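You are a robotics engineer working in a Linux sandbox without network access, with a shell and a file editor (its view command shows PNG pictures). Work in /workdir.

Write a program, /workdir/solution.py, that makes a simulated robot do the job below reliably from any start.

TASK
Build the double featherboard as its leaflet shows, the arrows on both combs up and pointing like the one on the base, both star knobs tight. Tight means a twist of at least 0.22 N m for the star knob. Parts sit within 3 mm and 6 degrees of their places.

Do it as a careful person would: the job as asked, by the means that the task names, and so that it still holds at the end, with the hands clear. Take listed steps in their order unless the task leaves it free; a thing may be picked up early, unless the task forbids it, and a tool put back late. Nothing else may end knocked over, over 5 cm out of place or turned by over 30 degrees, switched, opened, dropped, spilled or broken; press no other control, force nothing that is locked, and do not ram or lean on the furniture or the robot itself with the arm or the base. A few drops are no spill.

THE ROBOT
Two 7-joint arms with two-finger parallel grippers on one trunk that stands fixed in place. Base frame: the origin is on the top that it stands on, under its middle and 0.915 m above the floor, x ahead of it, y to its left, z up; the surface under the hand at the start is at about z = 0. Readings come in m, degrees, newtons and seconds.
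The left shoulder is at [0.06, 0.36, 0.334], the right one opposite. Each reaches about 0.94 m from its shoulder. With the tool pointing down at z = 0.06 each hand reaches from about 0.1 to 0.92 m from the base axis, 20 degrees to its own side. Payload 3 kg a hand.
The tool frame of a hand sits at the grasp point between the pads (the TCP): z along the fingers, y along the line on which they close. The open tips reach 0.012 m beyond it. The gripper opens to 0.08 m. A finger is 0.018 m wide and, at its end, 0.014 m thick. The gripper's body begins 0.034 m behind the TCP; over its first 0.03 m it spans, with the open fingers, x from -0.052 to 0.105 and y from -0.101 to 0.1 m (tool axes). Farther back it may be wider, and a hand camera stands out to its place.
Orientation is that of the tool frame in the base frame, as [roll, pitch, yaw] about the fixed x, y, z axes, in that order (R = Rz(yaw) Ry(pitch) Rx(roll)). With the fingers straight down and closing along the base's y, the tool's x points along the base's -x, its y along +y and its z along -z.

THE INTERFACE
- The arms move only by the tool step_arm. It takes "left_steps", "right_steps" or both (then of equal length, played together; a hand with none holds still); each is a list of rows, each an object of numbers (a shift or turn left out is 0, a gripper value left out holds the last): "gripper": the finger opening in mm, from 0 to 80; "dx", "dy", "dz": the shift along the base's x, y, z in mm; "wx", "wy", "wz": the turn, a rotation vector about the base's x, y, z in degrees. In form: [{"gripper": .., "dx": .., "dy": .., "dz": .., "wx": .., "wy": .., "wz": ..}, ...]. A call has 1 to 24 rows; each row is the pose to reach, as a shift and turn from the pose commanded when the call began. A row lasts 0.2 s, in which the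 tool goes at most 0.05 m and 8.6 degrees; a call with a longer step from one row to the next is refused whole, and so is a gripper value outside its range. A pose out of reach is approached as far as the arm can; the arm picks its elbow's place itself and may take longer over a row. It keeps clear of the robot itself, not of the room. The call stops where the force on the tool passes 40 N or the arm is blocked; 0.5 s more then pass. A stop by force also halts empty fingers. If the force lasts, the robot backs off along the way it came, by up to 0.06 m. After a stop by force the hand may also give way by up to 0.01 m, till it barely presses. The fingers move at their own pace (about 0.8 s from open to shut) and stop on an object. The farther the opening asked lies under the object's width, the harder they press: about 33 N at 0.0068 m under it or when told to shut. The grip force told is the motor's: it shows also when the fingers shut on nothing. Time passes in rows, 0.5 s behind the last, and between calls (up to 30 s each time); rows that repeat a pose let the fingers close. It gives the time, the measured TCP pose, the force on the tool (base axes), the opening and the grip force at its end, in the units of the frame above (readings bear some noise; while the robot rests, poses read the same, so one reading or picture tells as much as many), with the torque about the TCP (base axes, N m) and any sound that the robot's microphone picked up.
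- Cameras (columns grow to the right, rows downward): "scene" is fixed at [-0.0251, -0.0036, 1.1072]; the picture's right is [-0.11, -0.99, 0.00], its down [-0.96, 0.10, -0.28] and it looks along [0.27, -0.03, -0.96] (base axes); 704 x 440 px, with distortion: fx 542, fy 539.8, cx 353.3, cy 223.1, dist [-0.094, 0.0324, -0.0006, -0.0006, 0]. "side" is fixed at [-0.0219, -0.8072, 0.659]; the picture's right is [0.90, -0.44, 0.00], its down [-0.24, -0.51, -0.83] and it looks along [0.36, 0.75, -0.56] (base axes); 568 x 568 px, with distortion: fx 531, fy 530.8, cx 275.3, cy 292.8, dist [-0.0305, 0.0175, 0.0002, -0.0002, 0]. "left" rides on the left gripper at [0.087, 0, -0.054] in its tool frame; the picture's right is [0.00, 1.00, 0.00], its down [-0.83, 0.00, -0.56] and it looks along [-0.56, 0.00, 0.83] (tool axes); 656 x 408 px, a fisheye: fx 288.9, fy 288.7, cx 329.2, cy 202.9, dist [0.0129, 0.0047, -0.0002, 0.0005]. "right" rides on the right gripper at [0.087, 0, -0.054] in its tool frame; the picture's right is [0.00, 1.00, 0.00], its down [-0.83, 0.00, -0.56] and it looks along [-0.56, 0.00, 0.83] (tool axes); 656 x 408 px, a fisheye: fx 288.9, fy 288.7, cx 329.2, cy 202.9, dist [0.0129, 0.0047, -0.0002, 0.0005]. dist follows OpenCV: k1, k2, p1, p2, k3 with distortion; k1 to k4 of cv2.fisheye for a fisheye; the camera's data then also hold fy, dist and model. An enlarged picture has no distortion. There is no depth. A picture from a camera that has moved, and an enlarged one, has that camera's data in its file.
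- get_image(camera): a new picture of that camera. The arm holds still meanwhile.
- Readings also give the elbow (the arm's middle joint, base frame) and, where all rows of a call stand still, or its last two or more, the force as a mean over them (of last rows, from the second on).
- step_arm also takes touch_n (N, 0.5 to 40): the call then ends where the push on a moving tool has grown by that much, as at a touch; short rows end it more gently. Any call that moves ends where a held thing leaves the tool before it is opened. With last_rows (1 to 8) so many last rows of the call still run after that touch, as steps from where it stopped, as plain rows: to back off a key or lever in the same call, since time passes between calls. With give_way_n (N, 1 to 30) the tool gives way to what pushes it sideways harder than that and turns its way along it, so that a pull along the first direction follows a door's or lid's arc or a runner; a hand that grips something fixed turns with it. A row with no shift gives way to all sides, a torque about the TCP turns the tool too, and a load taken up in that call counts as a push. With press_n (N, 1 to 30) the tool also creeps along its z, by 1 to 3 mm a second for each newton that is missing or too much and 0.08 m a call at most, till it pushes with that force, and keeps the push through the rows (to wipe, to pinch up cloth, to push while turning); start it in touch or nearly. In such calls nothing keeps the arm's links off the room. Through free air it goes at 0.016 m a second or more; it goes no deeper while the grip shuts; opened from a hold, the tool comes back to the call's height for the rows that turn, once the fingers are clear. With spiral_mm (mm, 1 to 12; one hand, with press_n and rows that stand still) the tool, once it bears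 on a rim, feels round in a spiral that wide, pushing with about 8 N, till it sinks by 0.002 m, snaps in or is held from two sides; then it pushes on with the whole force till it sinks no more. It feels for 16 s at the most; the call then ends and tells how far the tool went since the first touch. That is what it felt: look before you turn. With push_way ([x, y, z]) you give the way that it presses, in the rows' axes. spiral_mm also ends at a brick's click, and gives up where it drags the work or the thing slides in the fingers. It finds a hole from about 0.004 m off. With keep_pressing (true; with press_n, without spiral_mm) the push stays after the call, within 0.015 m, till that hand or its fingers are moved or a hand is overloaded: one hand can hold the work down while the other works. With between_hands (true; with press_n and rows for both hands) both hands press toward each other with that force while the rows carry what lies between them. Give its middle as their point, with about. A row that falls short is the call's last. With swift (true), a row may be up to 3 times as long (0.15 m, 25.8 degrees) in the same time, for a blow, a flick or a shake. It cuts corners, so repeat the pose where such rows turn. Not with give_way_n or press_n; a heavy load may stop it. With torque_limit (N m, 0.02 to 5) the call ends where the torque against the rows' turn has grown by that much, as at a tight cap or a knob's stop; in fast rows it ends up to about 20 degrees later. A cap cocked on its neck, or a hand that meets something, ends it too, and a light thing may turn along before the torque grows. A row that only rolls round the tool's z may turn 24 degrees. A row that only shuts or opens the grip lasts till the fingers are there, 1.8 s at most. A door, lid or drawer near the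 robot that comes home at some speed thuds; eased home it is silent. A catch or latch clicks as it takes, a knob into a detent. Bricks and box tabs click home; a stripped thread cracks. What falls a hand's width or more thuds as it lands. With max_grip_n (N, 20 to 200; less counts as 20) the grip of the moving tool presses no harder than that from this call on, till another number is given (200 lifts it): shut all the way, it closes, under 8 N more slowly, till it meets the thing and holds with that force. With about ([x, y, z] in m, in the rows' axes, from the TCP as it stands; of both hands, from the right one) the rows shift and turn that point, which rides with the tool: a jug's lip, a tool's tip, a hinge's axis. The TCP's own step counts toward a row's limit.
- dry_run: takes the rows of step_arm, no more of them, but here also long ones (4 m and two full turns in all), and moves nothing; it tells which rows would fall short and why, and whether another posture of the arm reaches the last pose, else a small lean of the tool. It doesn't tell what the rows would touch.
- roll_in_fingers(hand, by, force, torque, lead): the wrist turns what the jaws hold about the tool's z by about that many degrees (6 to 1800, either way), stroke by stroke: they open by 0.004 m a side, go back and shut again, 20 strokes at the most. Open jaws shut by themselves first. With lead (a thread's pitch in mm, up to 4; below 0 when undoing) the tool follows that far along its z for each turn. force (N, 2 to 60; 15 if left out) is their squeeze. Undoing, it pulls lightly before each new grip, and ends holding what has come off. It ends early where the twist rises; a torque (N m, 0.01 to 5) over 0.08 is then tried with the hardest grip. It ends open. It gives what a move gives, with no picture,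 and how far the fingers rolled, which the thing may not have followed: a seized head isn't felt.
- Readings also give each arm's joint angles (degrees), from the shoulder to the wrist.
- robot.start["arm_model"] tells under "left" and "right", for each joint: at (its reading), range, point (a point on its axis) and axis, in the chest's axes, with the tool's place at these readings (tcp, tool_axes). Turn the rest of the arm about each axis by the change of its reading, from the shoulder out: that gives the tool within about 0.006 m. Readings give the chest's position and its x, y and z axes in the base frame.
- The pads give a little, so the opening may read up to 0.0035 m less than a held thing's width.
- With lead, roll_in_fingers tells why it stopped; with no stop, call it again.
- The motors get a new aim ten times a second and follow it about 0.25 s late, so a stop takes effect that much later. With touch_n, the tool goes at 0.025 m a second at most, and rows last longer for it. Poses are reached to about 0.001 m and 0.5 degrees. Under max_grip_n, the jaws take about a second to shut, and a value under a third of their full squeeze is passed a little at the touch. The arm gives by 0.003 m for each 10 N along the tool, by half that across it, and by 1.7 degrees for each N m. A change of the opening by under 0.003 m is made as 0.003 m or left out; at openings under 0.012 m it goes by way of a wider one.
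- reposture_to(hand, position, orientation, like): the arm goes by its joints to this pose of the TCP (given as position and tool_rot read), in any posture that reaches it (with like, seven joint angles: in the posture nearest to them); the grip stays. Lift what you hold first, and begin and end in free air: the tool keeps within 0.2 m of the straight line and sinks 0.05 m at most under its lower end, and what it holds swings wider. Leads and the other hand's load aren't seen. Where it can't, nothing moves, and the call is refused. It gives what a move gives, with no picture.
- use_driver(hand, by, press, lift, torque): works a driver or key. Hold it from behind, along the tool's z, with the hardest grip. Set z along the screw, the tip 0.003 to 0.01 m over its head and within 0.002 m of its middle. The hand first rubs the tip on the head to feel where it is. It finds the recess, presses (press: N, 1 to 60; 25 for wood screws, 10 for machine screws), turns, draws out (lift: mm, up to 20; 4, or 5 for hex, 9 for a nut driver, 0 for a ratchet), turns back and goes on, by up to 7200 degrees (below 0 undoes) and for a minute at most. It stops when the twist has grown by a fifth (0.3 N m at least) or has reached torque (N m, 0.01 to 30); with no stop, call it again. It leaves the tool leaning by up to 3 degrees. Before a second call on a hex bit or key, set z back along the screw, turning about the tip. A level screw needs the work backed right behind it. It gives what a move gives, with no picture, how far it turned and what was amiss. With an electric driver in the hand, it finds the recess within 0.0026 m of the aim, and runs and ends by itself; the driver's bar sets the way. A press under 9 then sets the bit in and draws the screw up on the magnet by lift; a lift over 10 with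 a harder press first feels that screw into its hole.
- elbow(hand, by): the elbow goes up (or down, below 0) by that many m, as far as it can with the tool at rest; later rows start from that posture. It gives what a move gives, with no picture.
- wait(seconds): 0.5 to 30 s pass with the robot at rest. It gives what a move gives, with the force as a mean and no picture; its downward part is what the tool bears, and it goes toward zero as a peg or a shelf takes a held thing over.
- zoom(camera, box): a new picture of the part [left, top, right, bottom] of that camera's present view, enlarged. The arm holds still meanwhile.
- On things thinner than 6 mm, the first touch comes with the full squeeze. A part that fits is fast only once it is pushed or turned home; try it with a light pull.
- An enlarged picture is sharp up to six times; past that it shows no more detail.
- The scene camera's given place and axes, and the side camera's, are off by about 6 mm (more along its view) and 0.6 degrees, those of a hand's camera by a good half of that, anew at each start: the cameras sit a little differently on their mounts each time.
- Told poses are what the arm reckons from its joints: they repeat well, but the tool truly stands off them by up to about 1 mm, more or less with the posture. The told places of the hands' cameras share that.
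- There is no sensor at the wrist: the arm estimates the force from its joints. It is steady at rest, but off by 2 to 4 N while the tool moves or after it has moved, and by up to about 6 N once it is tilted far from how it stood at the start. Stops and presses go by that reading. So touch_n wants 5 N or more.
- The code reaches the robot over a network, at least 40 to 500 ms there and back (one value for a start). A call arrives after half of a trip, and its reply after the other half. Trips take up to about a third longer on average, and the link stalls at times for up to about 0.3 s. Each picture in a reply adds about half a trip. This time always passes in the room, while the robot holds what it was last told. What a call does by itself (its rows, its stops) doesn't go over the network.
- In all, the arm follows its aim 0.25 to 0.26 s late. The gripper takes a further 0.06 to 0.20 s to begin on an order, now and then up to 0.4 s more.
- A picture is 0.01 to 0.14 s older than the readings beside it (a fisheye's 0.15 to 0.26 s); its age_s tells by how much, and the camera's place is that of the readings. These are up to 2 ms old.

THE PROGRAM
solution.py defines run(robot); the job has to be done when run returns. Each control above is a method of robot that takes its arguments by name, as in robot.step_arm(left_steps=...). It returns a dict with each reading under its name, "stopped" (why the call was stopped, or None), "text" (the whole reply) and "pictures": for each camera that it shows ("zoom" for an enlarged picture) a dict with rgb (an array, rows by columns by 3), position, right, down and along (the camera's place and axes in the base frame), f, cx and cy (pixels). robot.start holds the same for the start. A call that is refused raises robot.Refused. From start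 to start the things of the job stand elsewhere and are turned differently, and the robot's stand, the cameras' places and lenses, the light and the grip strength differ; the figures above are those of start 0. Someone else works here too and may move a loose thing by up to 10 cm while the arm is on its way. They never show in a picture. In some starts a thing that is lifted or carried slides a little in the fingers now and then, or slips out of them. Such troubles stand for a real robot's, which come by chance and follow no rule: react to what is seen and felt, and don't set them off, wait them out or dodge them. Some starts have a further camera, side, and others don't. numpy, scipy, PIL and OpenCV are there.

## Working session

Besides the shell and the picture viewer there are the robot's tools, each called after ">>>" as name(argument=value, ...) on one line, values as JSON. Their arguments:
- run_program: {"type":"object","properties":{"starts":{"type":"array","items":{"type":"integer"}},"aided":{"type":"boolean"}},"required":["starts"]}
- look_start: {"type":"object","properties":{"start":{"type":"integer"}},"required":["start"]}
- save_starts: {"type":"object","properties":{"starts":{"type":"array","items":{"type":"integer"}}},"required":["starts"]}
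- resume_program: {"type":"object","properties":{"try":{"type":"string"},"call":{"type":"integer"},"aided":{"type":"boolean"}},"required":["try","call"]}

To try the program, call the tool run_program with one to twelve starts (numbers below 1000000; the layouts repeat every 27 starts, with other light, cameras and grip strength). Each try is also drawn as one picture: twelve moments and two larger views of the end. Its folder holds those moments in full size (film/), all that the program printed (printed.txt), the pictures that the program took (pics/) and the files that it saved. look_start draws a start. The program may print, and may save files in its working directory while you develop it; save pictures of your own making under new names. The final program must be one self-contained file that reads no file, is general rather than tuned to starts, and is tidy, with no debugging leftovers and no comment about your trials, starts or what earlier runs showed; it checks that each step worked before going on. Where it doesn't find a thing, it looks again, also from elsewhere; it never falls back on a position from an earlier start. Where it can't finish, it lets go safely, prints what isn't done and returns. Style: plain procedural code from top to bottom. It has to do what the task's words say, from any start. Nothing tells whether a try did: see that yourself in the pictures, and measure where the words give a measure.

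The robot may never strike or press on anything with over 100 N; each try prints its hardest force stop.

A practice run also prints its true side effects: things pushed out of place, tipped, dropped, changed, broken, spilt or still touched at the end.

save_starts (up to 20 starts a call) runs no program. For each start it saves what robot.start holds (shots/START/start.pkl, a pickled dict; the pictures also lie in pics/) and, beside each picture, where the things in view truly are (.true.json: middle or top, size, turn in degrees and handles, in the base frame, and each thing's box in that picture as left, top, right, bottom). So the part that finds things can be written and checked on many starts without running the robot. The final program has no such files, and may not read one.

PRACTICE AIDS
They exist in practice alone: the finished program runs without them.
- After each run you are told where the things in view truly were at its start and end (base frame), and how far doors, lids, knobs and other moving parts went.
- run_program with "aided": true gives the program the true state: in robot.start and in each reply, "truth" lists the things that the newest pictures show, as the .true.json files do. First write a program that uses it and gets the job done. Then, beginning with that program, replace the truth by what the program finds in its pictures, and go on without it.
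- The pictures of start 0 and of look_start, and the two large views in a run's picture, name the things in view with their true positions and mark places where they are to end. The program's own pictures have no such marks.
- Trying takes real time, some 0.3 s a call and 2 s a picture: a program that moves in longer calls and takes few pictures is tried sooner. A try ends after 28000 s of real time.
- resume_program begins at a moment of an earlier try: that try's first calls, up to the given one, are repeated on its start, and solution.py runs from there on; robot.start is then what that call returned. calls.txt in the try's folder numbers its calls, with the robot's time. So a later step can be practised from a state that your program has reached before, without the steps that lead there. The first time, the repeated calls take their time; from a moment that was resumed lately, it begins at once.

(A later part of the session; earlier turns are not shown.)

```bash
cd /workdir; cat src/c_shapes.py src/d_see.py src/e_room.py
```

```text
# ---------------------------------------------------------------- the parts
# A shape is a table of edge points: place, direction, the normals of the two faces that meet
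# there, and whether the edge is sharp (a smooth one shows only on the outline). Sizes in mm.

def edge_rows(a, b, normal_1, normal_2, sharp, spacing):
    count = max(1, round(np.linalg.norm(b - a) / spacing))
    places = a + (b - a) * ((np.arange(count) + 0.5) / count)[:, None]
    return np.c_[places / 1000, np.tile(np.r_[unit(b - a), normal_1, normal_2, sharp], (count, 1))]


def loft(rings, spacing, sharp_rings=None):
    """Edges of a solid given by anticlockwise polygons (z, corners), from the bottom up."""
    rings = [np.c_[corners, np.full(len(corners), z)] for z, corners in rings]
    sides = [unit(np.cross(np.roll(low, -1, 0) - low, high - low)) for low, high in zip(rings, rings[1:])]
    faces = [np.tile(-UP, (len(rings[0]), 1))] + sides + [np.tile(UP, (len(rings[0]), 1))]
    rows = []
    for k, ring in enumerate(rings):
        for i in range(len(ring)):
            sharp = sharp_rings is None or k in sharp_rings
            rows.append(edge_rows(ring[i], ring[(i + 1) % len(ring)], faces[k][i], faces[k + 1][i], sharp, spacing))
            if k < len(sides):
                corner = sides[k][i - 1] @ sides[k][i] < 0.6
                rows.append(edge_rows(ring[i], rings[k + 1][i], sides[k][i - 1], sides[k][i], corner, spacing))
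    return np.vstack(rows)


def marking(corners, z, facing, spacing, closed=True):
    """Edges of a figure on a flat face: a printed arrow, or the rim of a hole."""
    ring = np.c_[corners, np.full(len(corners), z)]
    pairs = zip(ring if closed else ring[:-1], np.roll(ring, -1, 0))
    return np.vstack([edge_rows(a, b, facing * UP, facing * UP, True, spacing) for a, b in pairs])


def circle(radius, count=48, lobes=0.0, y=0.0):
    a = 2 * np.pi * np.arange(count) / count
    return (radius + lobes * np.cos(6 * a))[:, None] * np.c_[np.cos(a), np.sin(a)] + [0, y]


def rectangle(x0, x1, y0, y1):
    return np.array([[x0, y0], [x1, y0], [x1, y1], [x0, y1]], float)


def arrow(x, length, head=17.5, width=7.0, shaft=2.0):
    tail, neck = length / 2, head - length / 2
    return np.array([[-shaft, tail], [-shaft, neck], [-width, neck], [0, -tail], [width, neck], [shaft, neck], [shaft, tail]]) + [x, 0]


def mm_block(x0, x1, y0, y1, z0, z1):
    low, high = np.array([x0, y0, z0]) / 1000, np.array([x1, y1, z1]) / 1000
    return block((low + high) / 2, high - low)


def shape(edges, middle, slabs=(), rounds=(), blocks=None, balls=()):
    """Slabs and rounds (y, radius, lobes, z0, z1) hide edges; the arms avoid the blocks; balls cover it when held."""
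    edges, middle = np.vstack(edges), np.array(middle) / 1000
    return Record(edges=edges, middle=middle, radius=np.linalg.norm(edges[:, :3] - middle, axis=1).max(),
                                 slabs=slabs, rounds=np.array(rounds, float) / 1000, blocks=blocks or slabs,
                                 balls=np.array(balls, float) / 1000)


STUD_Y, STUD_TOP, PLATE, COMB, SPACER, WASHER, KNOB = 0.045, 0.079, 0.016, 0.014, 0.020, 0.002, 0.024


def base_shape():
    """Its origin lies on the board midway between the studs; its arrow points along -y."""
    edges = [loft([(0, rectangle(-60, 14, -84.3, 84.3)), (15, rectangle(-60, 14, -84.3, 84.3)),
                   (16, rectangle(-59, 13, -83.3, 83.3))], 3, sharp_rings=[]),
             marking(arrow(-43.1, 46.3, 17.7, 7.15, 2.05), 16, 1, 1.5)]
    edges += [loft([(16, circle(3.95, 24, y=y)), (76.9, circle(3.95, 24, y=y)), (78.8, circle(2.5, 24, y=y))], 2, [])
              for y in (-45, 45)]
    plate = mm_block(-60, 14, -85, 85, 0, 16)
    return shape(edges, [-23, 0, 16], [plate], [[y, 4, 0, 0, 78] for y in (-45, 45)],
                 [plate] + [mm_block(-4, 4, y - 4, y + 4, 0, 79) for y in (-45, 45)])


def comb_shape():
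    """Its origin lies on the plain face midway between the slots; feathers along +x, arrow along -y."""
    outline = np.array([[-13.5, -75], [13.5, -75], [13.5, -61.5], [42.5, -76.5], [42.5, 60], [13.5, 75], [-13.5, 75]])
    edges = [loft([(0, outline), (14, outline)], 3)]
    edges += [marking(rectangle(-8, 8, y - 4.6, y + 4.6), z, facing, 1.5) for y in (-45, 45) for z, facing in ((0, -1), (14, 1))]
    edges.append(marking(arrow(0.4, 46.2), 14, 1, 1.5))
    balls = [[x, y, 7, 9] for x in (-5, 14.5, 34) for y in np.linspace(-68, 68, 7)]
    return shape(edges, [14.5, 0, 7], [mm_block(-13.5, 13.5, -75, 75, 0, 14), mm_block(13.5, 42.5, -62, 60, 0, 14)],
                 blocks=[mm_block(-13.5, 42.5, -76.5, 75, 0, 14)], balls=balls)


def ring_shape(radius, bore, height):
    edges = [loft([(0, circle(radius)), (height, circle(radius))], 1.5),
             marking(circle(bore, 24), 0, -1, 1.5), marking(circle(bore, 24), height, 1, 1.5)]
    return shape(edges, [0, 0, height / 2], rounds=[[0, radius, 0, 0, height]],
                 blocks=[mm_block(-radius, radius, -radius, radius, 0, height)], balls=[[0, 0, height / 2, radius]])


def knob_shape():
    """Its origin lies at the mouth of its thread; one lobe points along +x."""
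    rim, inset = circle(17.9, 72, 2.15), circle(16.0, 72, 2.1)
    edges = [loft([(12, inset), (13.2, rim), (21.9, rim), (24, inset)], 1.5, [0, 3]),
             loft([(0, circle(9.6)), (12, circle(9.6))], 1.5, [0]), marking(circle(4.0, 24), 0, -1, 1.5)]
    return shape(edges, [0, 0, 12], rounds=[[0, 9.6, 0, 0, 12], [0, 17.6, 2.15, 13, 23]],
                 blocks=[mm_block(-19, 19, -19, 19, 0, 24)], balls=[[0, 0, 15, 19]])


def board_shape():
    outline = rectangle(-155, 155, -380, 380)
    return shape([loft([(0, outline), (12, outline)], 5)], [0, 0, 12], [mm_block(-155, 155, -380, 380, 0, 12)])


def pads_shape():
    """The edges of the dark finger pads, fully open, as the hand's camera sees them. Its origin is the TCP."""
    lines = np.array([[[8.7, 42, 10.7], [8.7, 48.5, 10.7]], [[8.7, 49.8, 9], [8.7, 49.9, -3]],
                      [[7, 48.7, -4.7], [-6.5, 48.7, -4.7]], [[-8.6, 48, -4.7], [-8.6, 42, -4.7]]])
    facing = unit([1, 0, -1])
    return shape([edge_rows(a * [1, s, 1], b * [1, s, 1], facing, facing, True, 0.6) for a, b in lines for s in (-1, 1)], [0, 0, 0])


SHAPES = {"base": base_shape(), "comb": comb_shape(), "spacer": ring_shape(11, 4.5, 20),
          "washer": ring_shape(12, 4.4, 2), "knob": knob_shape(), "board": board_shape(), "pads": pads_shape()}


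# ---------------------------------------------------------------- pictures

def camera_pose(picture):
    """Where the camera truly is: the told place, mended by what is known of its mount."""
    u, _, vt = np.linalg.svd(np.array([picture["right"], picture["down"], picture["along"]], float).T)
    return pose(picture["position"], u @ vt) @ now.mount[picture["camera"]]


def through_lens(picture, points):
    """Pixels of points given in the camera's frame."""
    x, y, z = np.moveaxis(points, -1, 0)
    if picture.get("model") == "fisheye":
        k, r = picture["dist"], np.hypot(x, y) + 1e-12
        t = np.arctan2(r, z)
        scale = t * (1 + k[0] * t ** 2 + k[1] * t ** 4 + k[2] * t ** 6 + k[3] * t ** 8) / r
        a, b = x * scale, y * scale
    else:
        a, b = x / np.maximum(z, 1e-6), y / np.maximum(z, 1e-6)
        if "dist" in picture:
            k1, k2, p1, p2, k3 = picture["dist"]
            r2 = np.minimum(a * a + b * b, 2.0)
            scale = 1 + k1 * r2 + k2 * r2 ** 2 + k3 * r2 ** 3
            a, b = a * scale + 2 * p1 * a * b + p2 * (r2 + 2 * a * a), b * scale + p1 * (r2 + 2 * b * b) + 2 * p2 * a * b
    return np.stack([picture["f"] * a + picture["cx"], picture.get("fy", picture["f"]) * b + picture["cy"]], -1)


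def pixels(picture, points):
    return through_lens(picture, apply(inverse(camera_pose(picture)), points))


def sample(image, uv):
    uv = uv.astype(np.float32)
    return cv2.remap(image, uv[..., 0], uv[..., 1], cv2.INTER_LINEAR, borderMode=cv2.BORDER_REPLICATE)


def in_picture(picture, uv, border=3):
    height, width = picture["rgb"].shape[:2]
    inside = ((uv > border) & (uv < np.array([width, height]) - border - 1)).all(-1)
    if picture.get("model") == "fisheye":
        inside &= np.hypot(uv[..., 0] - picture["cx"], uv[..., 1] - picture["cy"]) < 1.08 * picture["f"]
    return inside


def make_view(picture, centre, reach, grain, level=False):
    """What lies within reach of centre, redrawn as by a plain camera with pixels of that grain (m) there.

    That camera is aimed at centre; for a level view it looks straight down, so that the scale is the same all over.
    """
    C = camera_pose(picture)
    z = -UP if level else unit(centre - C[:3, 3])
    x = unit(np.cross(-np.eye(3)[0] if level else C[:3, 1], z))
    aim = np.array([x, np.cross(z, x), z]).T
    target, half = (centre - C[:3, 3]) @ aim / grain, int(reach / grain)
    across = np.arange(-half, half + 1.0)
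    rays = np.stack(np.broadcast_arrays(across[None], across[:, None], 0.0), -1) + target
    uv = through_lens(picture, rays @ aim.T @ C[:3, :3])
    stretch = np.linalg.norm(uv[half, half + 1] - uv[half, half])
    image = cv2.GaussianBlur(picture["rgb"].astype(np.float32), (0, 0), max(0.6, 0.8 * stretch))
    image, valid = sample(image, uv), in_picture(picture, uv)
    dx, dy = (cv2.Sobel(image, -1, *d, scale=1 / 8) for d in ((1, 0), (0, 1)))
    energy = (dx * dx + dy * dy).sum(-1)
    noise = np.sqrt(np.percentile(energy[valid], 40)) + 0.05 if valid.any() else 1.0
    field = np.stack([(dx * dx - dy * dy).sum(-1), 2 * (dx * dy).sum(-1)], -1) / (energy + (4 * noise) ** 2)[..., None]
    field = (field * valid[..., None]).astype(np.float32)
    return Record(picture=picture, T=pose(C[:3, 3], aim), f=target[2], origin=half - target[:2], half=half,
                                 grain=grain, image=image, valid=valid, free=valid.copy(), noise=noise, field=field,
                                 soft=cv2.GaussianBlur(field, (0, 0), 0.8))


def view_pixels(view, points):
    inside = apply(inverse(view.T), points)
    return view.f * inside[..., :2] / inside[..., 2:] + view.origin


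def view_rays(view, uv):
    return np.concatenate([uv - view.origin, np.full_like(uv[..., :1], view.f)], -1) @ view.T[:3, :3].T


def on_plane(view, uv, point, normal=UP):
    """Where the rays of these pixels meet the plane through that point."""
    rays = view_rays(view, np.asarray(uv, float))
    return view.T[:3, 3] + rays * ((point - view.T[:3, 3]) @ normal) / (rays @ normal)[..., None]


# ---------------------------------------------------------------- fitting shapes to pictures

def behind_blocks(points, eye, blocks, grow):
    """Which points have a block between themselves and the eye."""
    if not len(blocks):
        return np.zeros(len(points), bool)
    T, half = (np.array(column) for column in zip(*blocks))
    start, half = (points - T[:, None, :3, 3]) @ T[:, :3, :3], half[:, None] + grow
    way = (eye - points) @ T[:, :3, :3] + 1e-12
    near, far = (-half - start) / way, (half - start) / way
    enter, leave = np.minimum(near, far).max(-1), np.maximum(near, far).min(-1)
    return ((enter < leave) & (leave > 0) & (enter < 1)).any(0)


def behind_shape(points, eye, kind, T, grow):
    """Which points are hidden by a part at pose T."""
    form = SHAPES[kind]
    points, eye = apply(inverse(T), points), apply(inverse(T), eye)
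    hidden = behind_blocks(points, eye, form.slabs, grow)
    way = eye - points + 1e-12
    for y, radius, lobes, z0, z1 in form.rounds:
        ends = np.sort((np.array([z0 - grow, z1 + grow]) - points[:, 2:]) / way[:, 2:], 1)
        nearest = -((points[:, :2] - [0, y]) * way[:, :2]).sum(1) / (way[:, :2] ** 2).sum(1)
        span = (radius + lobes) / np.linalg.norm(way[:, :2], axis=1)
        enter = np.maximum(np.maximum(ends[:, 0], 0), nearest - span)
        leave = np.minimum(ends[:, 1], nearest + span)
        on_way = points[:, None, :2] - [0, y] + np.linspace(enter, leave, 9).T[..., None] * way[:, None, :2]
        rim = radius + grow + lobes * np.cos(6 * np.arctan2(on_way[..., 1], on_way[..., 0]))
        hidden |= (enter < leave) & (np.linalg.norm(on_way, axis=-1) < rim).any(1)
    return hidden


def visible_edges(view, kind, T, others=()):
    """The edge points of a part that this view shows: places, pixels, normals in the picture, the share not hidden."""
    edges, eye = SHAPES[kind].edges, view.T[:3, 3]
    towards = apply(inverse(T), eye) - edges[:, :3]
    front_1, front_2 = (towards * edges[:, 6:9]).sum(1) > 0, (towards * edges[:, 9:12]).sum(1) > 0
    rows = np.flatnonzero((front_1 != front_2) | (front_1 & (edges[:, 12] > 0)))
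    points = apply(T, edges[rows, :3])
    uv = view_pixels(view, points)
    along = view_pixels(view, points + 1e-4 * edges[rows, 3:6] @ T[:3, :3].T) - uv
    at = np.clip(uv.round().astype(int), 0, 2 * view.half)
    shown = (np.abs(uv - view.half) < view.half - 3).all(1) & view.valid[at[:, 1], at[:, 0]]
    shown &= np.linalg.norm(along, axis=1) > 0.3e-4 / view.grain
    shown &= ~behind_shape(points, eye, kind, T, -0.0004)
    shown = np.flatnonzero(shown)
    shown = shown[np.unique(at[shown] // 3 @ [1, 9999], return_index=True)[1]]
    for part in riders(kind, T):
        shown = shown[~behind_shape(points[shown], eye, part.kind, part.T, 0.0005)]
    whole = len(shown)
    shown = shown[~behind_blocks(points[shown], eye, in_the_way(view.picture["hiders"], eye, T, kind), 0.0)]
    for thing in others:
        if in_the_way(blocks_of([thing]), eye, T, kind):
            shown = shown[~behind_shape(points[shown], eye, thing.kind, thing.T, -0.0002)]
    return points[shown], uv[shown], unit(along[shown][:, ::-1] * [1, -1]), len(shown) / max(whole, 1)


def in_the_way(blocks, eye, T, kind):
    """Those of the blocks that may stand between the eye and a part."""
    middle = middle_of(kind, T)
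    return blocks if behind_blocks(middle[None], eye, blocks, SHAPES[kind].radius)[0] else []


def doubled(normals):
    return np.c_[normals[:, 0] ** 2 - normals[:, 1] ** 2, 2 * normals[:, 0] * normals[:, 1]]


def edge_offsets(view, kind, T, search, others=()):
    """For each visible edge point: its place, the way across it, how far off the picture's edge is, a weight."""
    points, uv, normals, share = visible_edges(view, kind, T, others)
    if len(points) < 6:
        return np.zeros((0, 3)), np.zeros((0, 3)), np.zeros(0), np.zeros(0), 0.0
    steps = np.arange(-search - 2, search + 2.1, 0.5)
    lines = uv[:, None] + steps[None, :, None] * normals[:, None]
    beside = (normals[:, ::-1] * [1, -1])[:, None]
    strips = [sample(view.image, lines + k * beside) for k in (-1.5, 0, 1.5)]
    profile = sum(strips) / 3
    across = np.linalg.norm(profile[:, 2:] - profile[:, :-2], axis=-1)
    lengthwise = np.linalg.norm(strips[2] - strips[0], axis=-1)[:, 1:-1] / 3
    steps = steps[1:-1]
    peak = (across[:, 1:-1] >= across[:, :-2]) & (across[:, 1:-1] > across[:, 2:])
    quality = across ** 2 / (across ** 2 + 9 * lengthwise ** 2 + (3 * view.noise) ** 2 + (0.012 * profile[:, 1:-1, 1]) ** 2)
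    merit = (quality * across ** 0.3 * np.exp(-(steps / search) ** 2))[:, 1:-1] * peak
    i, k = np.arange(len(points)), merit.argmax(1) + 1
    before, top, after = across[i, k - 1], across[i, k], across[i, k + 1]
    offset = steps[k] + 0.25 * np.clip((after - before) / np.maximum(2 * top - before - after, 1e-6), -1, 1)
    depth = (points - view.T[:3, 3]) @ view.T[:3, 2]
    way = np.c_[normals, -((uv - view.origin) * normals).sum(1) / view.f] @ view.T[:3, :3].T
    return points, way, offset * depth / view.f, quality[i, k] * peak.any(1), share


def support(view, kind, T, others=()):
    """How well the picture bears out a part's edges, from 0 to 1, going by the direction in which it does so least."""
    _, ways, offsets, weights, share = edge_offsets(view, kind, T, 2.0, others)
    if len(offsets) < 20:
        return 0.0
    ways = unit(ways @ view.T[:3, :2]) @ circle(1, 12)[:6].T
    borne = (weights * np.exp(-(offsets / (1.3 * view.grain)) ** 2)) @ ways ** 2 / (ways ** 2).sum(0)
    return borne.min() * min(1.0, share / 0.35)


def edge_equations(view, kind, T, search, others):
    points, way, offsets, weights, _ = edge_offsets(view, kind, T, search, others)
    weights = weights / (1 + (offsets / (0.35 * search * view.grain)) ** 2) ** 2 / (2 * view.grain) ** 2
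    return points, way, offsets, weights


def refine(views, kind, T, slack, frame=np.eye(3), searches=(6, 4, 3, 2, 2), others=(), anchor=None):
    """Moves a part's pose till its edges lie on the pictures' edges.

    slack says how far it may stray from the anchor pose: three shifts (mm), three turns (degrees), in the frame's axes.
    """
    anchor = T if anchor is None else anchor
    stiffness = np.diag(np.r_[np.array(slack[:3]) / 1000, np.radians(slack[3:])] ** -2.0)
    for search in searches:
        middle = middle_of(kind, T)
        strayed = np.r_[(middle - middle_of(kind, anchor)) @ frame,
                        Rotation.from_matrix(T[:3, :3] @ anchor[:3, :3].T).as_rotvec() @ frame]
        H, b = stiffness.copy(), -stiffness @ strayed
        for view in views:
            points, way, offsets, weights = edge_equations(view, kind, T, search, others)
            J = np.c_[way @ frame, np.cross(points - middle, way) @ frame]
            H, b = H + J.T @ (J * weights[:, None]), b + J.T @ (weights * offsets)
        step = np.linalg.solve(H, b)
        T = pose(middle) @ nudge(np.r_[frame @ step[:3], frame @ step[3:]]) @ pose(-middle) @ T
    return T


def middle_of(kind, T):
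    return apply(T, SHAPES[kind].middle)


def slide_match(view, kind, T, within, others=(), normal=UP):
    """Slides a part's outline over the view. Returns the best match and the pose, moved in a plane, that gives it."""
    _, uv, normals, share = visible_edges(view, kind, T, others)
    if len(uv) < 15 or share < 0.2:
        return 0.0, T
    span = int(within / view.grain)
    at = uv.round().astype(int)
    low = at.min(0)
    stencil = np.zeros((*(at.max(0) - low + 1)[::-1], 2), np.float32)
    np.add.at(stencil, (at[:, 1] - low[1], at[:, 0] - low[0]), doubled(normals) / len(uv))
    corner = np.maximum(low - span, 0)
    region = view.soft[corner[1]:low[1] + stencil.shape[0] + span, corner[0]:low[0] + stencil.shape[1] + span]
    _, best, _, where = cv2.minMaxLoc(cv2.matchTemplate(region, stencil, cv2.TM_CCORR))
    middle = middle_of(kind, T)
    return best, shifted(T, on_plane(view, view_pixels(view, middle) + corner + where - low, middle, normal) - middle)


# ---------------------------------------------------------------- the bench

BOARD_SIZE = np.array([0.31, 0.76, 0.012])
BOARD_TOP = 0.012
WALL_ASIDE = 0.59
RISERS = [(x, -0.235) for x in (-0.09, 0)] + [(x, 0.234 + y) for x in (-0.075, 0.055) for y in (-0.045, 0.045)]


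def ground_blocks():
    """The bench top, the kit board and the risers on it."""
    blocks = [block([0, 0, -0.5], [4, 4, 1]), block([0, 0, BOARD_TOP / 2], BOARD_SIZE)]
    blocks += [block([x, y, BOARD_TOP + 0.004], [0.043, 0.012, 0.008]) for x, y in RISERS]
    return [(now.board @ T, half) for T, half in blocks]


def room_blocks():
    """The space round the kit board that the arms keep out of: walls, leaflets, other gear, the camera's post."""
    lean = turn([0, 1, 0], 36)
    around = [block([0, WALL_ASIDE + 0.5, 1], [4, 1, 3]), block([0.87, 0, 1], [1, 4, 3]),
              block(np.array([0.172, 0.05, 0]) + lean @ [0.05, 0, 0.165], [0.1, 0.94, 0.34], lean),
              block([0.22, -0.53, 0.04], [0.2, 0.17, 0.09]), block([-0.04, -0.75, 0.04], [0.15, 0.4, 0.08]),
              block([0.1, -1.09, 0.09], [0.5, 1.0, 0.18])]
    camera_post = [block([-0.04, 0, 0.6], [0.14, 0.09, 1.2]), block([0, 0, 0.03], [0.15, 0.11, 0.06])]
    return [(now.board @ T, half) for T, half in around] + camera_post


def riders(kind, T):
    """The parts that are fitted on a thing that stands at T."""
    return [Record(kind=part.kind, T=T @ part.T) for part in now.fitted.values() if kind == "base"]


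def known(but=None):
    """All parts whose places are known, except those in the hands."""
    things = [thing for thing in now.things if thing is not but]
    return things + [part for thing in things for part in riders(thing.kind, thing.T)]


def blocks_of(things):
    return [(thing.T @ T, half) for thing in things for T, half in SHAPES[thing.kind].blocks]


def obstacles(but=None):
    return ground_blocks() + room_blocks() + blocks_of(known(but))
```

```bash
cd /workdir; cat src/f_look.py src/g_find.py
```

```text
# ---------------------------------------------------------------- taking pictures

def hand_hiders(hand):
    """Blocks for the fingers and the gripper's body, which hide things from the cameras."""
    half, T = 500 * opening(hand), tool(hand)
    pieces = [mm_block(-30, 24, -104, 104, -100, -34)]
    for side in (-1, 1):
        for y0, y1, z0, z1 in ((-1, 15.5, -8, 13), (5, 23, -17, -6), (12, 29, -36, -15)):
            pieces.append(mm_block(-11, 11, *sorted((side * (half + y0), side * (half + y1))), z0, z1))
    return [(T @ place, size) for place, size in pieces]


def label(picture, camera):
    return dict(picture, camera=camera, hiders=[piece for hand in HANDS for piece in hand_hiders(hand)])


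def photo(camera):
    return label(now.robot.get_image(camera=camera)["pictures"][camera], camera)


def eye(camera):
    """The camera's pose at this moment."""
    first = now.first[camera]
    return tool(camera) @ now.seat[camera] @ now.mount[camera] if camera in HANDS else camera_pose(first)


def close_up(camera, centre, reach):
    """An enlarged picture of what lies within reach of centre."""
    lens, target = now.first[camera], apply(inverse(eye(camera)), centre)
    across = unit(np.cross([0, 1, 0], target))
    ring = circle(reach, 12)
    uv = through_lens(lens, target + ring[:, :1] * across + ring[:, 1:] * unit(np.cross(target, across)))
    height, width = lens["rgb"].shape[:2]
    low, high = np.maximum(uv.min(0) - 4, 0), np.minimum(uv.max(0) + 4, [width, height])
    if (high - low).min() < 12 or (high - low).max() > 400:
        return photo(camera)
    return label(now.robot.zoom(camera=camera, box=[int(v) for v in (*low, *high)])["pictures"]["zoom"], camera)


def view_of(camera, centre, reach):
    """A view of what lies within reach of centre, about as fine as the camera's enlarged picture."""
    distance = np.linalg.norm(centre - eye(camera)[:3, 3])
    return make_view(close_up(camera, centre, reach), centre, reach, max(reach / 280, distance / 800))


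def calibrate(hand, picture):
    """Finds how a hand's camera sits on its mount from where it sees the open fingers. Tells whether it found them."""
    T, C = tool(hand), camera_pose(picture)
    view = make_view(dict(picture, hiders=[]), T[:3, 3], 0.08, 0.0003)
    axes = view.T[:3, :3]
    matches = [slide_match(view, "pads", shifted(T, depth * axes[:, 2]), 0.012, normal=axes[:, 2])
               for depth in np.linspace(-0.018, 0.018, 25)]
    seen = refine([view], "pads", max(matches, key=lambda match: match[0])[1], [5, 5, 5, 0.3, 0.3, 0.3], axes, (4, 3, 2, 2))
    if support(view, "pads", seen) < 0.6:
        return False
    now.mount[hand] = now.mount[hand] @ inverse(C) @ T @ inverse(seen) @ C
    return True

# ---------------------------------------------------------------- finding things

LARGE, SMALL = ("comb", "base"), ("washer", "knob", "spacer")
COUNT = {"base": 1, "comb": 2, "spacer": 2, "washer": 2, "knob": 2}
FAIR = {"base": 0.3, "comb": 0.4, "spacer": 0.33, "washer": 0.4, "knob": 0.27}


def add_thing(kind, T, merit):
    now.things.append(Record(kind=kind, T=T, merit=merit))
    return now.things[-1]


def forget(thing):
    now.things = [kept for kept in now.things if kept is not thing]


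def doubts(kind, T):
    """How often a part that was taken to lie there could not be picked up."""
    return sum(np.linalg.norm(middle_of(kind, T) - spot) < 0.012 for spot in now.misses)


def lying(kind):
    """The things of a kind that lie on the bench, the surest first."""
    things = [thing for thing in now.things if thing.kind == kind]
    return sorted(things, key=lambda thing: doubts(kind, thing.T) - thing.merit - 0.3 * thing.T[2, 2])


def missing(kind):
    return COUNT[kind] - sum(thing.kind == kind for thing in [*now.things, *now.fitted.values(), *now.held.values()] if thing)


def find_board(pictures):
    """The kit board's pose: the rectangle of its size that covers most blue and least wood."""
    grain = 0.004
    xs, ys = np.arange(-0.1, 0.8, grain), np.arange(-0.8, 0.8, grain)
    grid = np.stack(np.broadcast_arrays(xs[:, None], ys[None], BOARD_TOP), -1)
    votes = np.zeros(grid.shape[:2], np.float32)
    for picture in pictures:
        uv = pixels(picture, grid)
        colour = sample(cv2.GaussianBlur(picture["rgb"].astype(np.float32), (0, 0), 1), uv) + 4
        shown = in_picture(picture, uv) & (colour.sum(-1) > 70)
        if shown.sum() > 500:
            blueness = np.log(colour[..., 2] / colour[..., 0])
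            wood, bluest = np.percentile(blueness[shown], [35, 97])
            blueness = (blueness - wood) / max(bluest - wood, 0.4)
            votes += shown * (1.0 * (blueness > 0.65) - 0.3 * (blueness < 0.2))
    options = []
    for yaw in range(-20, 21, 2):
        stencil = np.zeros((221, 221), np.float32)
        corners = (rectangle(-1, 1, -1, 1) * BOARD_SIZE[:2] / 2 / grain) @ turn(UP, yaw)[:2, :2].T + 110
        cv2.fillConvexPoly(stencil, corners[:, ::-1].round().astype(np.int32), 1)
        _, best, _, (column, row) = cv2.minMaxLoc(cv2.filter2D(votes, -1, stencil, borderType=cv2.BORDER_CONSTANT))
        options.append((best, pose([xs[row], ys[column], 0], turn(UP, yaw))))
    best, T = max(options, key=lambda option: option[0])
    return T if best > 0.25 * BOARD_SIZE[:2].prod() / grain ** 2 else None


def lying_ways(kind):
    """The ways in which a part may lie, as axes: first the common ones, then those propped on an edge."""
    common, propped = {
        "base": ([(0, 4, 0)], []),
        "comb": ([(0, 4, 0), (180, 4, 0)], [(tilt, 4, 0) for tilt in (-90, -20, 20, 160, 200)]),
        "spacer": ([(0, 360, 0), (90, 15, 0)], [(30, 30, 0), (60, 30, 0)]),
        "washer": ([(0, 360, 0)], [(25, 45, 0)]),
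        "knob": ([(tilt, 360, spin) for tilt in (0, 180) for spin in (0, 15, 30, 45)] + [(52, 15, 30), (90, 15, 30)],
                 [(tilt, 30, spin) for tilt in (25, 70, 115, 155) for spin in (0, 30)])}[kind]
    return [[turn(UP, yaw) @ turn([0, 1, 0], tilt) @ turn(UP, spin) for tilt, step, spin in ways for yaw in range(0, 360, step)]
            for ways in (common, propped)]


WAYS = {kind: lying_ways(kind) for kind in LARGE + SMALL}


def lay(kind, axes, spot):
    """The pose of a part that lies with these axes and has its lowest point at the height of the spot under its middle."""
    form = SHAPES[kind]
    middle = axes @ form.middle
    return pose(spot - [middle[0], middle[1], (form.edges[:, :3] @ axes[2]).min()], axes)


def levels(spot, reach, things):
    """The heights of what lies under a spot or within reach of it, the one right under it first."""
    points = spot[:2] + np.vstack([[0, 0], circle(reach, 8)])
    tops = np.zeros(len(points))
    for T, half in ground_blocks() + blocks_of(thing for thing in things if thing.kind in LARGE):
        top = T[2, 3] + np.abs(T[2, :3]) @ half
        over = distance_to_blocks(np.c_[points, np.full(len(points), T[2, 3])], [(T, half)]) < 0.001
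        tops[over] = np.maximum(tops[over], top)
    return list(dict.fromkeys(tops.round(3)))


def silhouette(view, kind, T, grow):
    """The pixels that a part covers, with a margin of that many metres."""
    points, mask = SHAPES[kind].edges[:, :3], np.zeros(view.valid.shape, np.uint8)
    stud = points[:, 2] > PLATE + 0.001
    pieces = [~stud, np.hypot(points[:, 0], points[:, 1] - STUD_Y) < 0.005, np.hypot(points[:, 0], points[:, 1] + STUD_Y) < 0.005]
    for piece in pieces if kind == "base" else [slice(None)]:
        outline = cv2.convexHull(np.clip(view_pixels(view, apply(T, points[piece])), -9999, 9999).round().astype(np.int32))
        cv2.fillConvexPoly(mask, outline, 1)
        cv2.polylines(mask, [outline], True, int(grow > 0), max(1, int(2 * abs(grow) / view.grain)))
    return mask > 0


def blank_out(view, things):
    """Takes these things, the room and the robot out of what is searched in a view."""
    across = np.linspace(0, 2 * view.half, 80)
    points = on_plane(view, np.stack(np.meshgrid(across, across), -1).reshape(-1, 2), BOARD_TOP * UP)
    columns = [block(SHOULDER[hand] * [1, 1, 0.5], [0.13, 0.13, 0.36]) for hand in HANDS]
    hidden = behind_blocks(points, view.T[:3, 3], room_blocks() + columns + view.picture["hiders"], 0.002)
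    view.free &= ~cv2.resize(hidden.reshape(80, 80).astype(np.uint8), view.valid.shape).astype(bool)
    for thing in things:
        view.free &= ~silhouette(view, thing.kind, thing.T, 0.003)
    view.soft = view.soft * view.free[..., None]


def has_its_colour(view, kind, T):
    """Against the board's blue a washer is yellow, a knob dark, and a spacer neither, with lights and shades."""
    inside = silhouette(view, kind, T, -0.002) & view.valid
    if kind in LARGE or not inside.any():
        return inside.any()
    red, green, blue = np.log((view.image[inside] + 4) / now.board_colour[view.picture["camera"]]).T
    yellow, (dark, middling, light) = np.median(red - blue) > 0.9, np.percentile(green, [3, 50, 97])
    return {"washer": yellow, "knob": not yellow and middling < 0.15,
            "spacer": not yellow and light > 0.15 and light - dark > 0.22}[kind]


def is_at_rest(kind, T, others):
    """Whether a part at that pose touches what is under it, without reaching into it."""
    under = ground_blocks() + blocks_of(thing for thing in others if thing.kind in LARGE)
    return kind in LARGE or abs(distance_to_blocks(apply(T, SHAPES[kind].edges[::3, :3]), under).min()) < 0.0045


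def busy_spots(view):
    """Pixels round which edges run in all directions, as on a small thing; the busiest first."""
    width, strength = 0.01 / view.grain, np.linalg.norm(view.soft, axis=-1)
    busy = (cv2.GaussianBlur(strength ** 2, (0, 0), width)
            - np.linalg.norm(cv2.GaussianBlur(view.soft * strength[..., None], (0, 0), width), axis=-1))
    rows, columns = np.nonzero((busy == ndimage.maximum_filter(busy, int(3 * width))) & (busy > 0.02) & view.free)
    return np.c_[columns, rows][np.argsort(-busy[rows, columns])]


def best_fit(view, kind, guesses, within, slack, others, count, by_colour):
    """Slides each guess over the view and fits the best few. Returns the best support and its pose."""
    matches = sorted((slide_match(view, kind, T, within, others) for T in guesses), key=lambda match: -match[0])
    matches = [T for _, T in matches[:5 * count] if is_at_rest(kind, T, others)] or guesses
    fits = [refine([view], kind, T, slack, searches=(8, 5, 4, 3, 2, 2), others=others) for T in matches[:count]]
    likely = [is_at_rest(kind, T, others) and (not by_colour or has_its_colour(view, kind, T)) for T in fits]
    return max(((support(view, kind, T, others) * is_likely, T) for T, is_likely in zip(fits, likely)), key=lambda fit: fit[0])


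def identify(view, kind, uv, within, others, ways, by_colour=True):
    """The best support and pose for a small part that lies in one of these ways near that pixel."""
    heights = levels(on_plane(view, uv, 0.02 * UP), 0.018, others)
    guesses = [lay(kind, axes, np.r_[on_plane(view, uv, (z + 0.01) * UP)[:2], z]) for z in heights for axes in ways]
    return best_fit(view, kind, guesses, within, [8, 8, 1.5, 6, 6, 12], others, 4, by_colour)


def find_small(view, centre, reach, thorough):
    """Notes the small parts in a view that are not yet known."""
    blank_out(view, known())
    for uv in busy_spots(view):
        if np.abs(on_plane(view, uv, 0.02 * UP) - centre)[:2].max() > reach or not view.free[uv[1], uv[0]]:
            continue
        near = view.image[max(uv[1] - 40, 0):uv[1] + 40, max(uv[0] - 40, 0):uv[0] + 40, 1]
        has_dark = np.percentile(near, 8) < now.board_colour[view.picture["camera"]][1]
        fits = [(*identify(view, kind, uv, 0.025, known(), sum(WAYS[kind][:1 + thorough], [])), kind)
                for kind in SMALL if kind != "knob" or has_dark]
        merit, T, kind = max(fits, key=lambda fit: fit[0] - FAIR[fit[2]])
        is_new = all(np.linalg.norm(middle_of(kind, T) - middle_of(thing.kind, thing.T)) > 0.012 for thing in known())
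        if merit > FAIR[kind] and is_new and doubts(kind, T) < 2:
            blank_out(view, [add_thing(kind, T, merit)])


def fit_large(view, kind, T, others, within=0.015):
    """The best support and pose for a comb or the base that lies about as at T."""
    middle = middle_of(kind, T)
    spins = [pose(middle) @ pose(axes=turn(UP, yaw)) @ pose(-middle) @ T for yaw in (0, -3, 3)]
    guesses = [shifted(spun, dz * UP) for spun in spins for dz in ((0,) if kind == "base" else (0, -0.008, 0.008))]
    return best_fit(view, kind, guesses, within, [8, 8, 0.2, 0.1, 0.1, 5] if kind == "base" else [8, 8, 8, 10, 10, 5], others, 2, False)


def find_large(overview, centre, reach, thorough):
    """Notes the combs and the base, as far as they are missing."""
    for kind in LARGE:
        for _ in range(missing(kind) + 1):
            if missing(kind) <= 0:
                break
            blank_out(overview, known())
            spot = np.r_[centre[:2], BOARD_TOP + 0.004 * (kind == "comb")]
            match, T = max((slide_match(overview, kind, lay(kind, axes, spot), reach) for axes in sum(WAYS[kind][:1 + thorough], [])),
                           key=lambda fit: fit[0])
            if match < 0.22:
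                break
            merit, fitted = fit_large(view_of(overview.picture["camera"], middle_of(kind, T), 0.125), kind, T, known())
            if merit > FAIR[kind]:
                add_thing(kind, fitted, merit)
            else:
                blank_out(overview, [Record(kind=kind, T=T)])


def scan(hand, centre, reach, thorough=False):
    """Looks afresh at what lies within reach of centre, from where the hand's camera is."""
    overview = make_view(photo(hand), centre, reach + 0.1, reach / 110, level=True)
    if hand not in now.board_colour:
        now.board = refine([overview], "board", now.board, [20, 20, 0.1, 0.05, 0.05, 2], searches=(12, 8, 6, 4, 3, 2))
        now.board_colour[hand] = np.median(overview.image[silhouette(overview, "board", now.board, -0.01) & overview.valid], 0) + 4
    for thing in now.things:
        if np.abs(middle_of(thing.kind, thing.T) - centre)[:2].max() < reach - 0.02:
            forget(thing)
    find_large(overview, centre, reach, thorough)
    for dx, dy in rectangle(-0.5, 0.5, -0.5, 0.5) * reach:
        tile = centre + [dx, dy, 0]
        picture = close_up(hand, tile, reach / 2 + 0.035)
        find_small(make_view(picture, tile, reach / 2 + 0.04, 0.0005, level=True), tile, reach / 2 + 0.005, thorough)
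    for kind in SMALL:
        while missing(kind) < 0:
            forget(lying(kind)[-1])
    dbg('scan', hand, centre, [(t.kind, (1000 * middle_of(t.kind, t.T)).round().astype(int).tolist(), round(angle(t.T[:3, 2], UP)), round(float(t.merit), 2)) for t in now.things])  #DBG


def overlook(hands, target, distance, yaw=0, slant=0):
    """Brings the camera of one of these hands to that distance above the target. Returns the hand."""
    sight = turn([0, 1, 0], -19) @ UP
    options, blocks = [], obstacles()
    for extra in (0, 35, -35, 70, -70, 110, -110, 180):
        for hand, lean in itertools.product(hands, (0, 14, -14)):
            axes = tool_axes(yaw + extra, slant + lean - 19)
            T = pose(target - axes @ (now.seat[hand][:3, 3] + distance * sight), axes)
            found = tool_clearance([T], hand_balls(WIDEST), blocks)[0] > 0.03 and best_posture(hand, [T], blocks, joints(hand))
            if found:
                options.append((found[0] + 6 * abs(lean) + abs(extra), hand, found[1]))
        if options and min(option[0] for option in options) < 150 + abs(extra):
            break
    if not options:
        raise Trouble(f"no camera can be brought above {target.round(2)}")
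    _, hand, posture = min(options, key=lambda option: option[0])
    park(other(hand), np.linspace(joints(hand), posture, 12))
    follow_way(hand, posture)
    set_grip(hand, WIDEST)
    return hand
```

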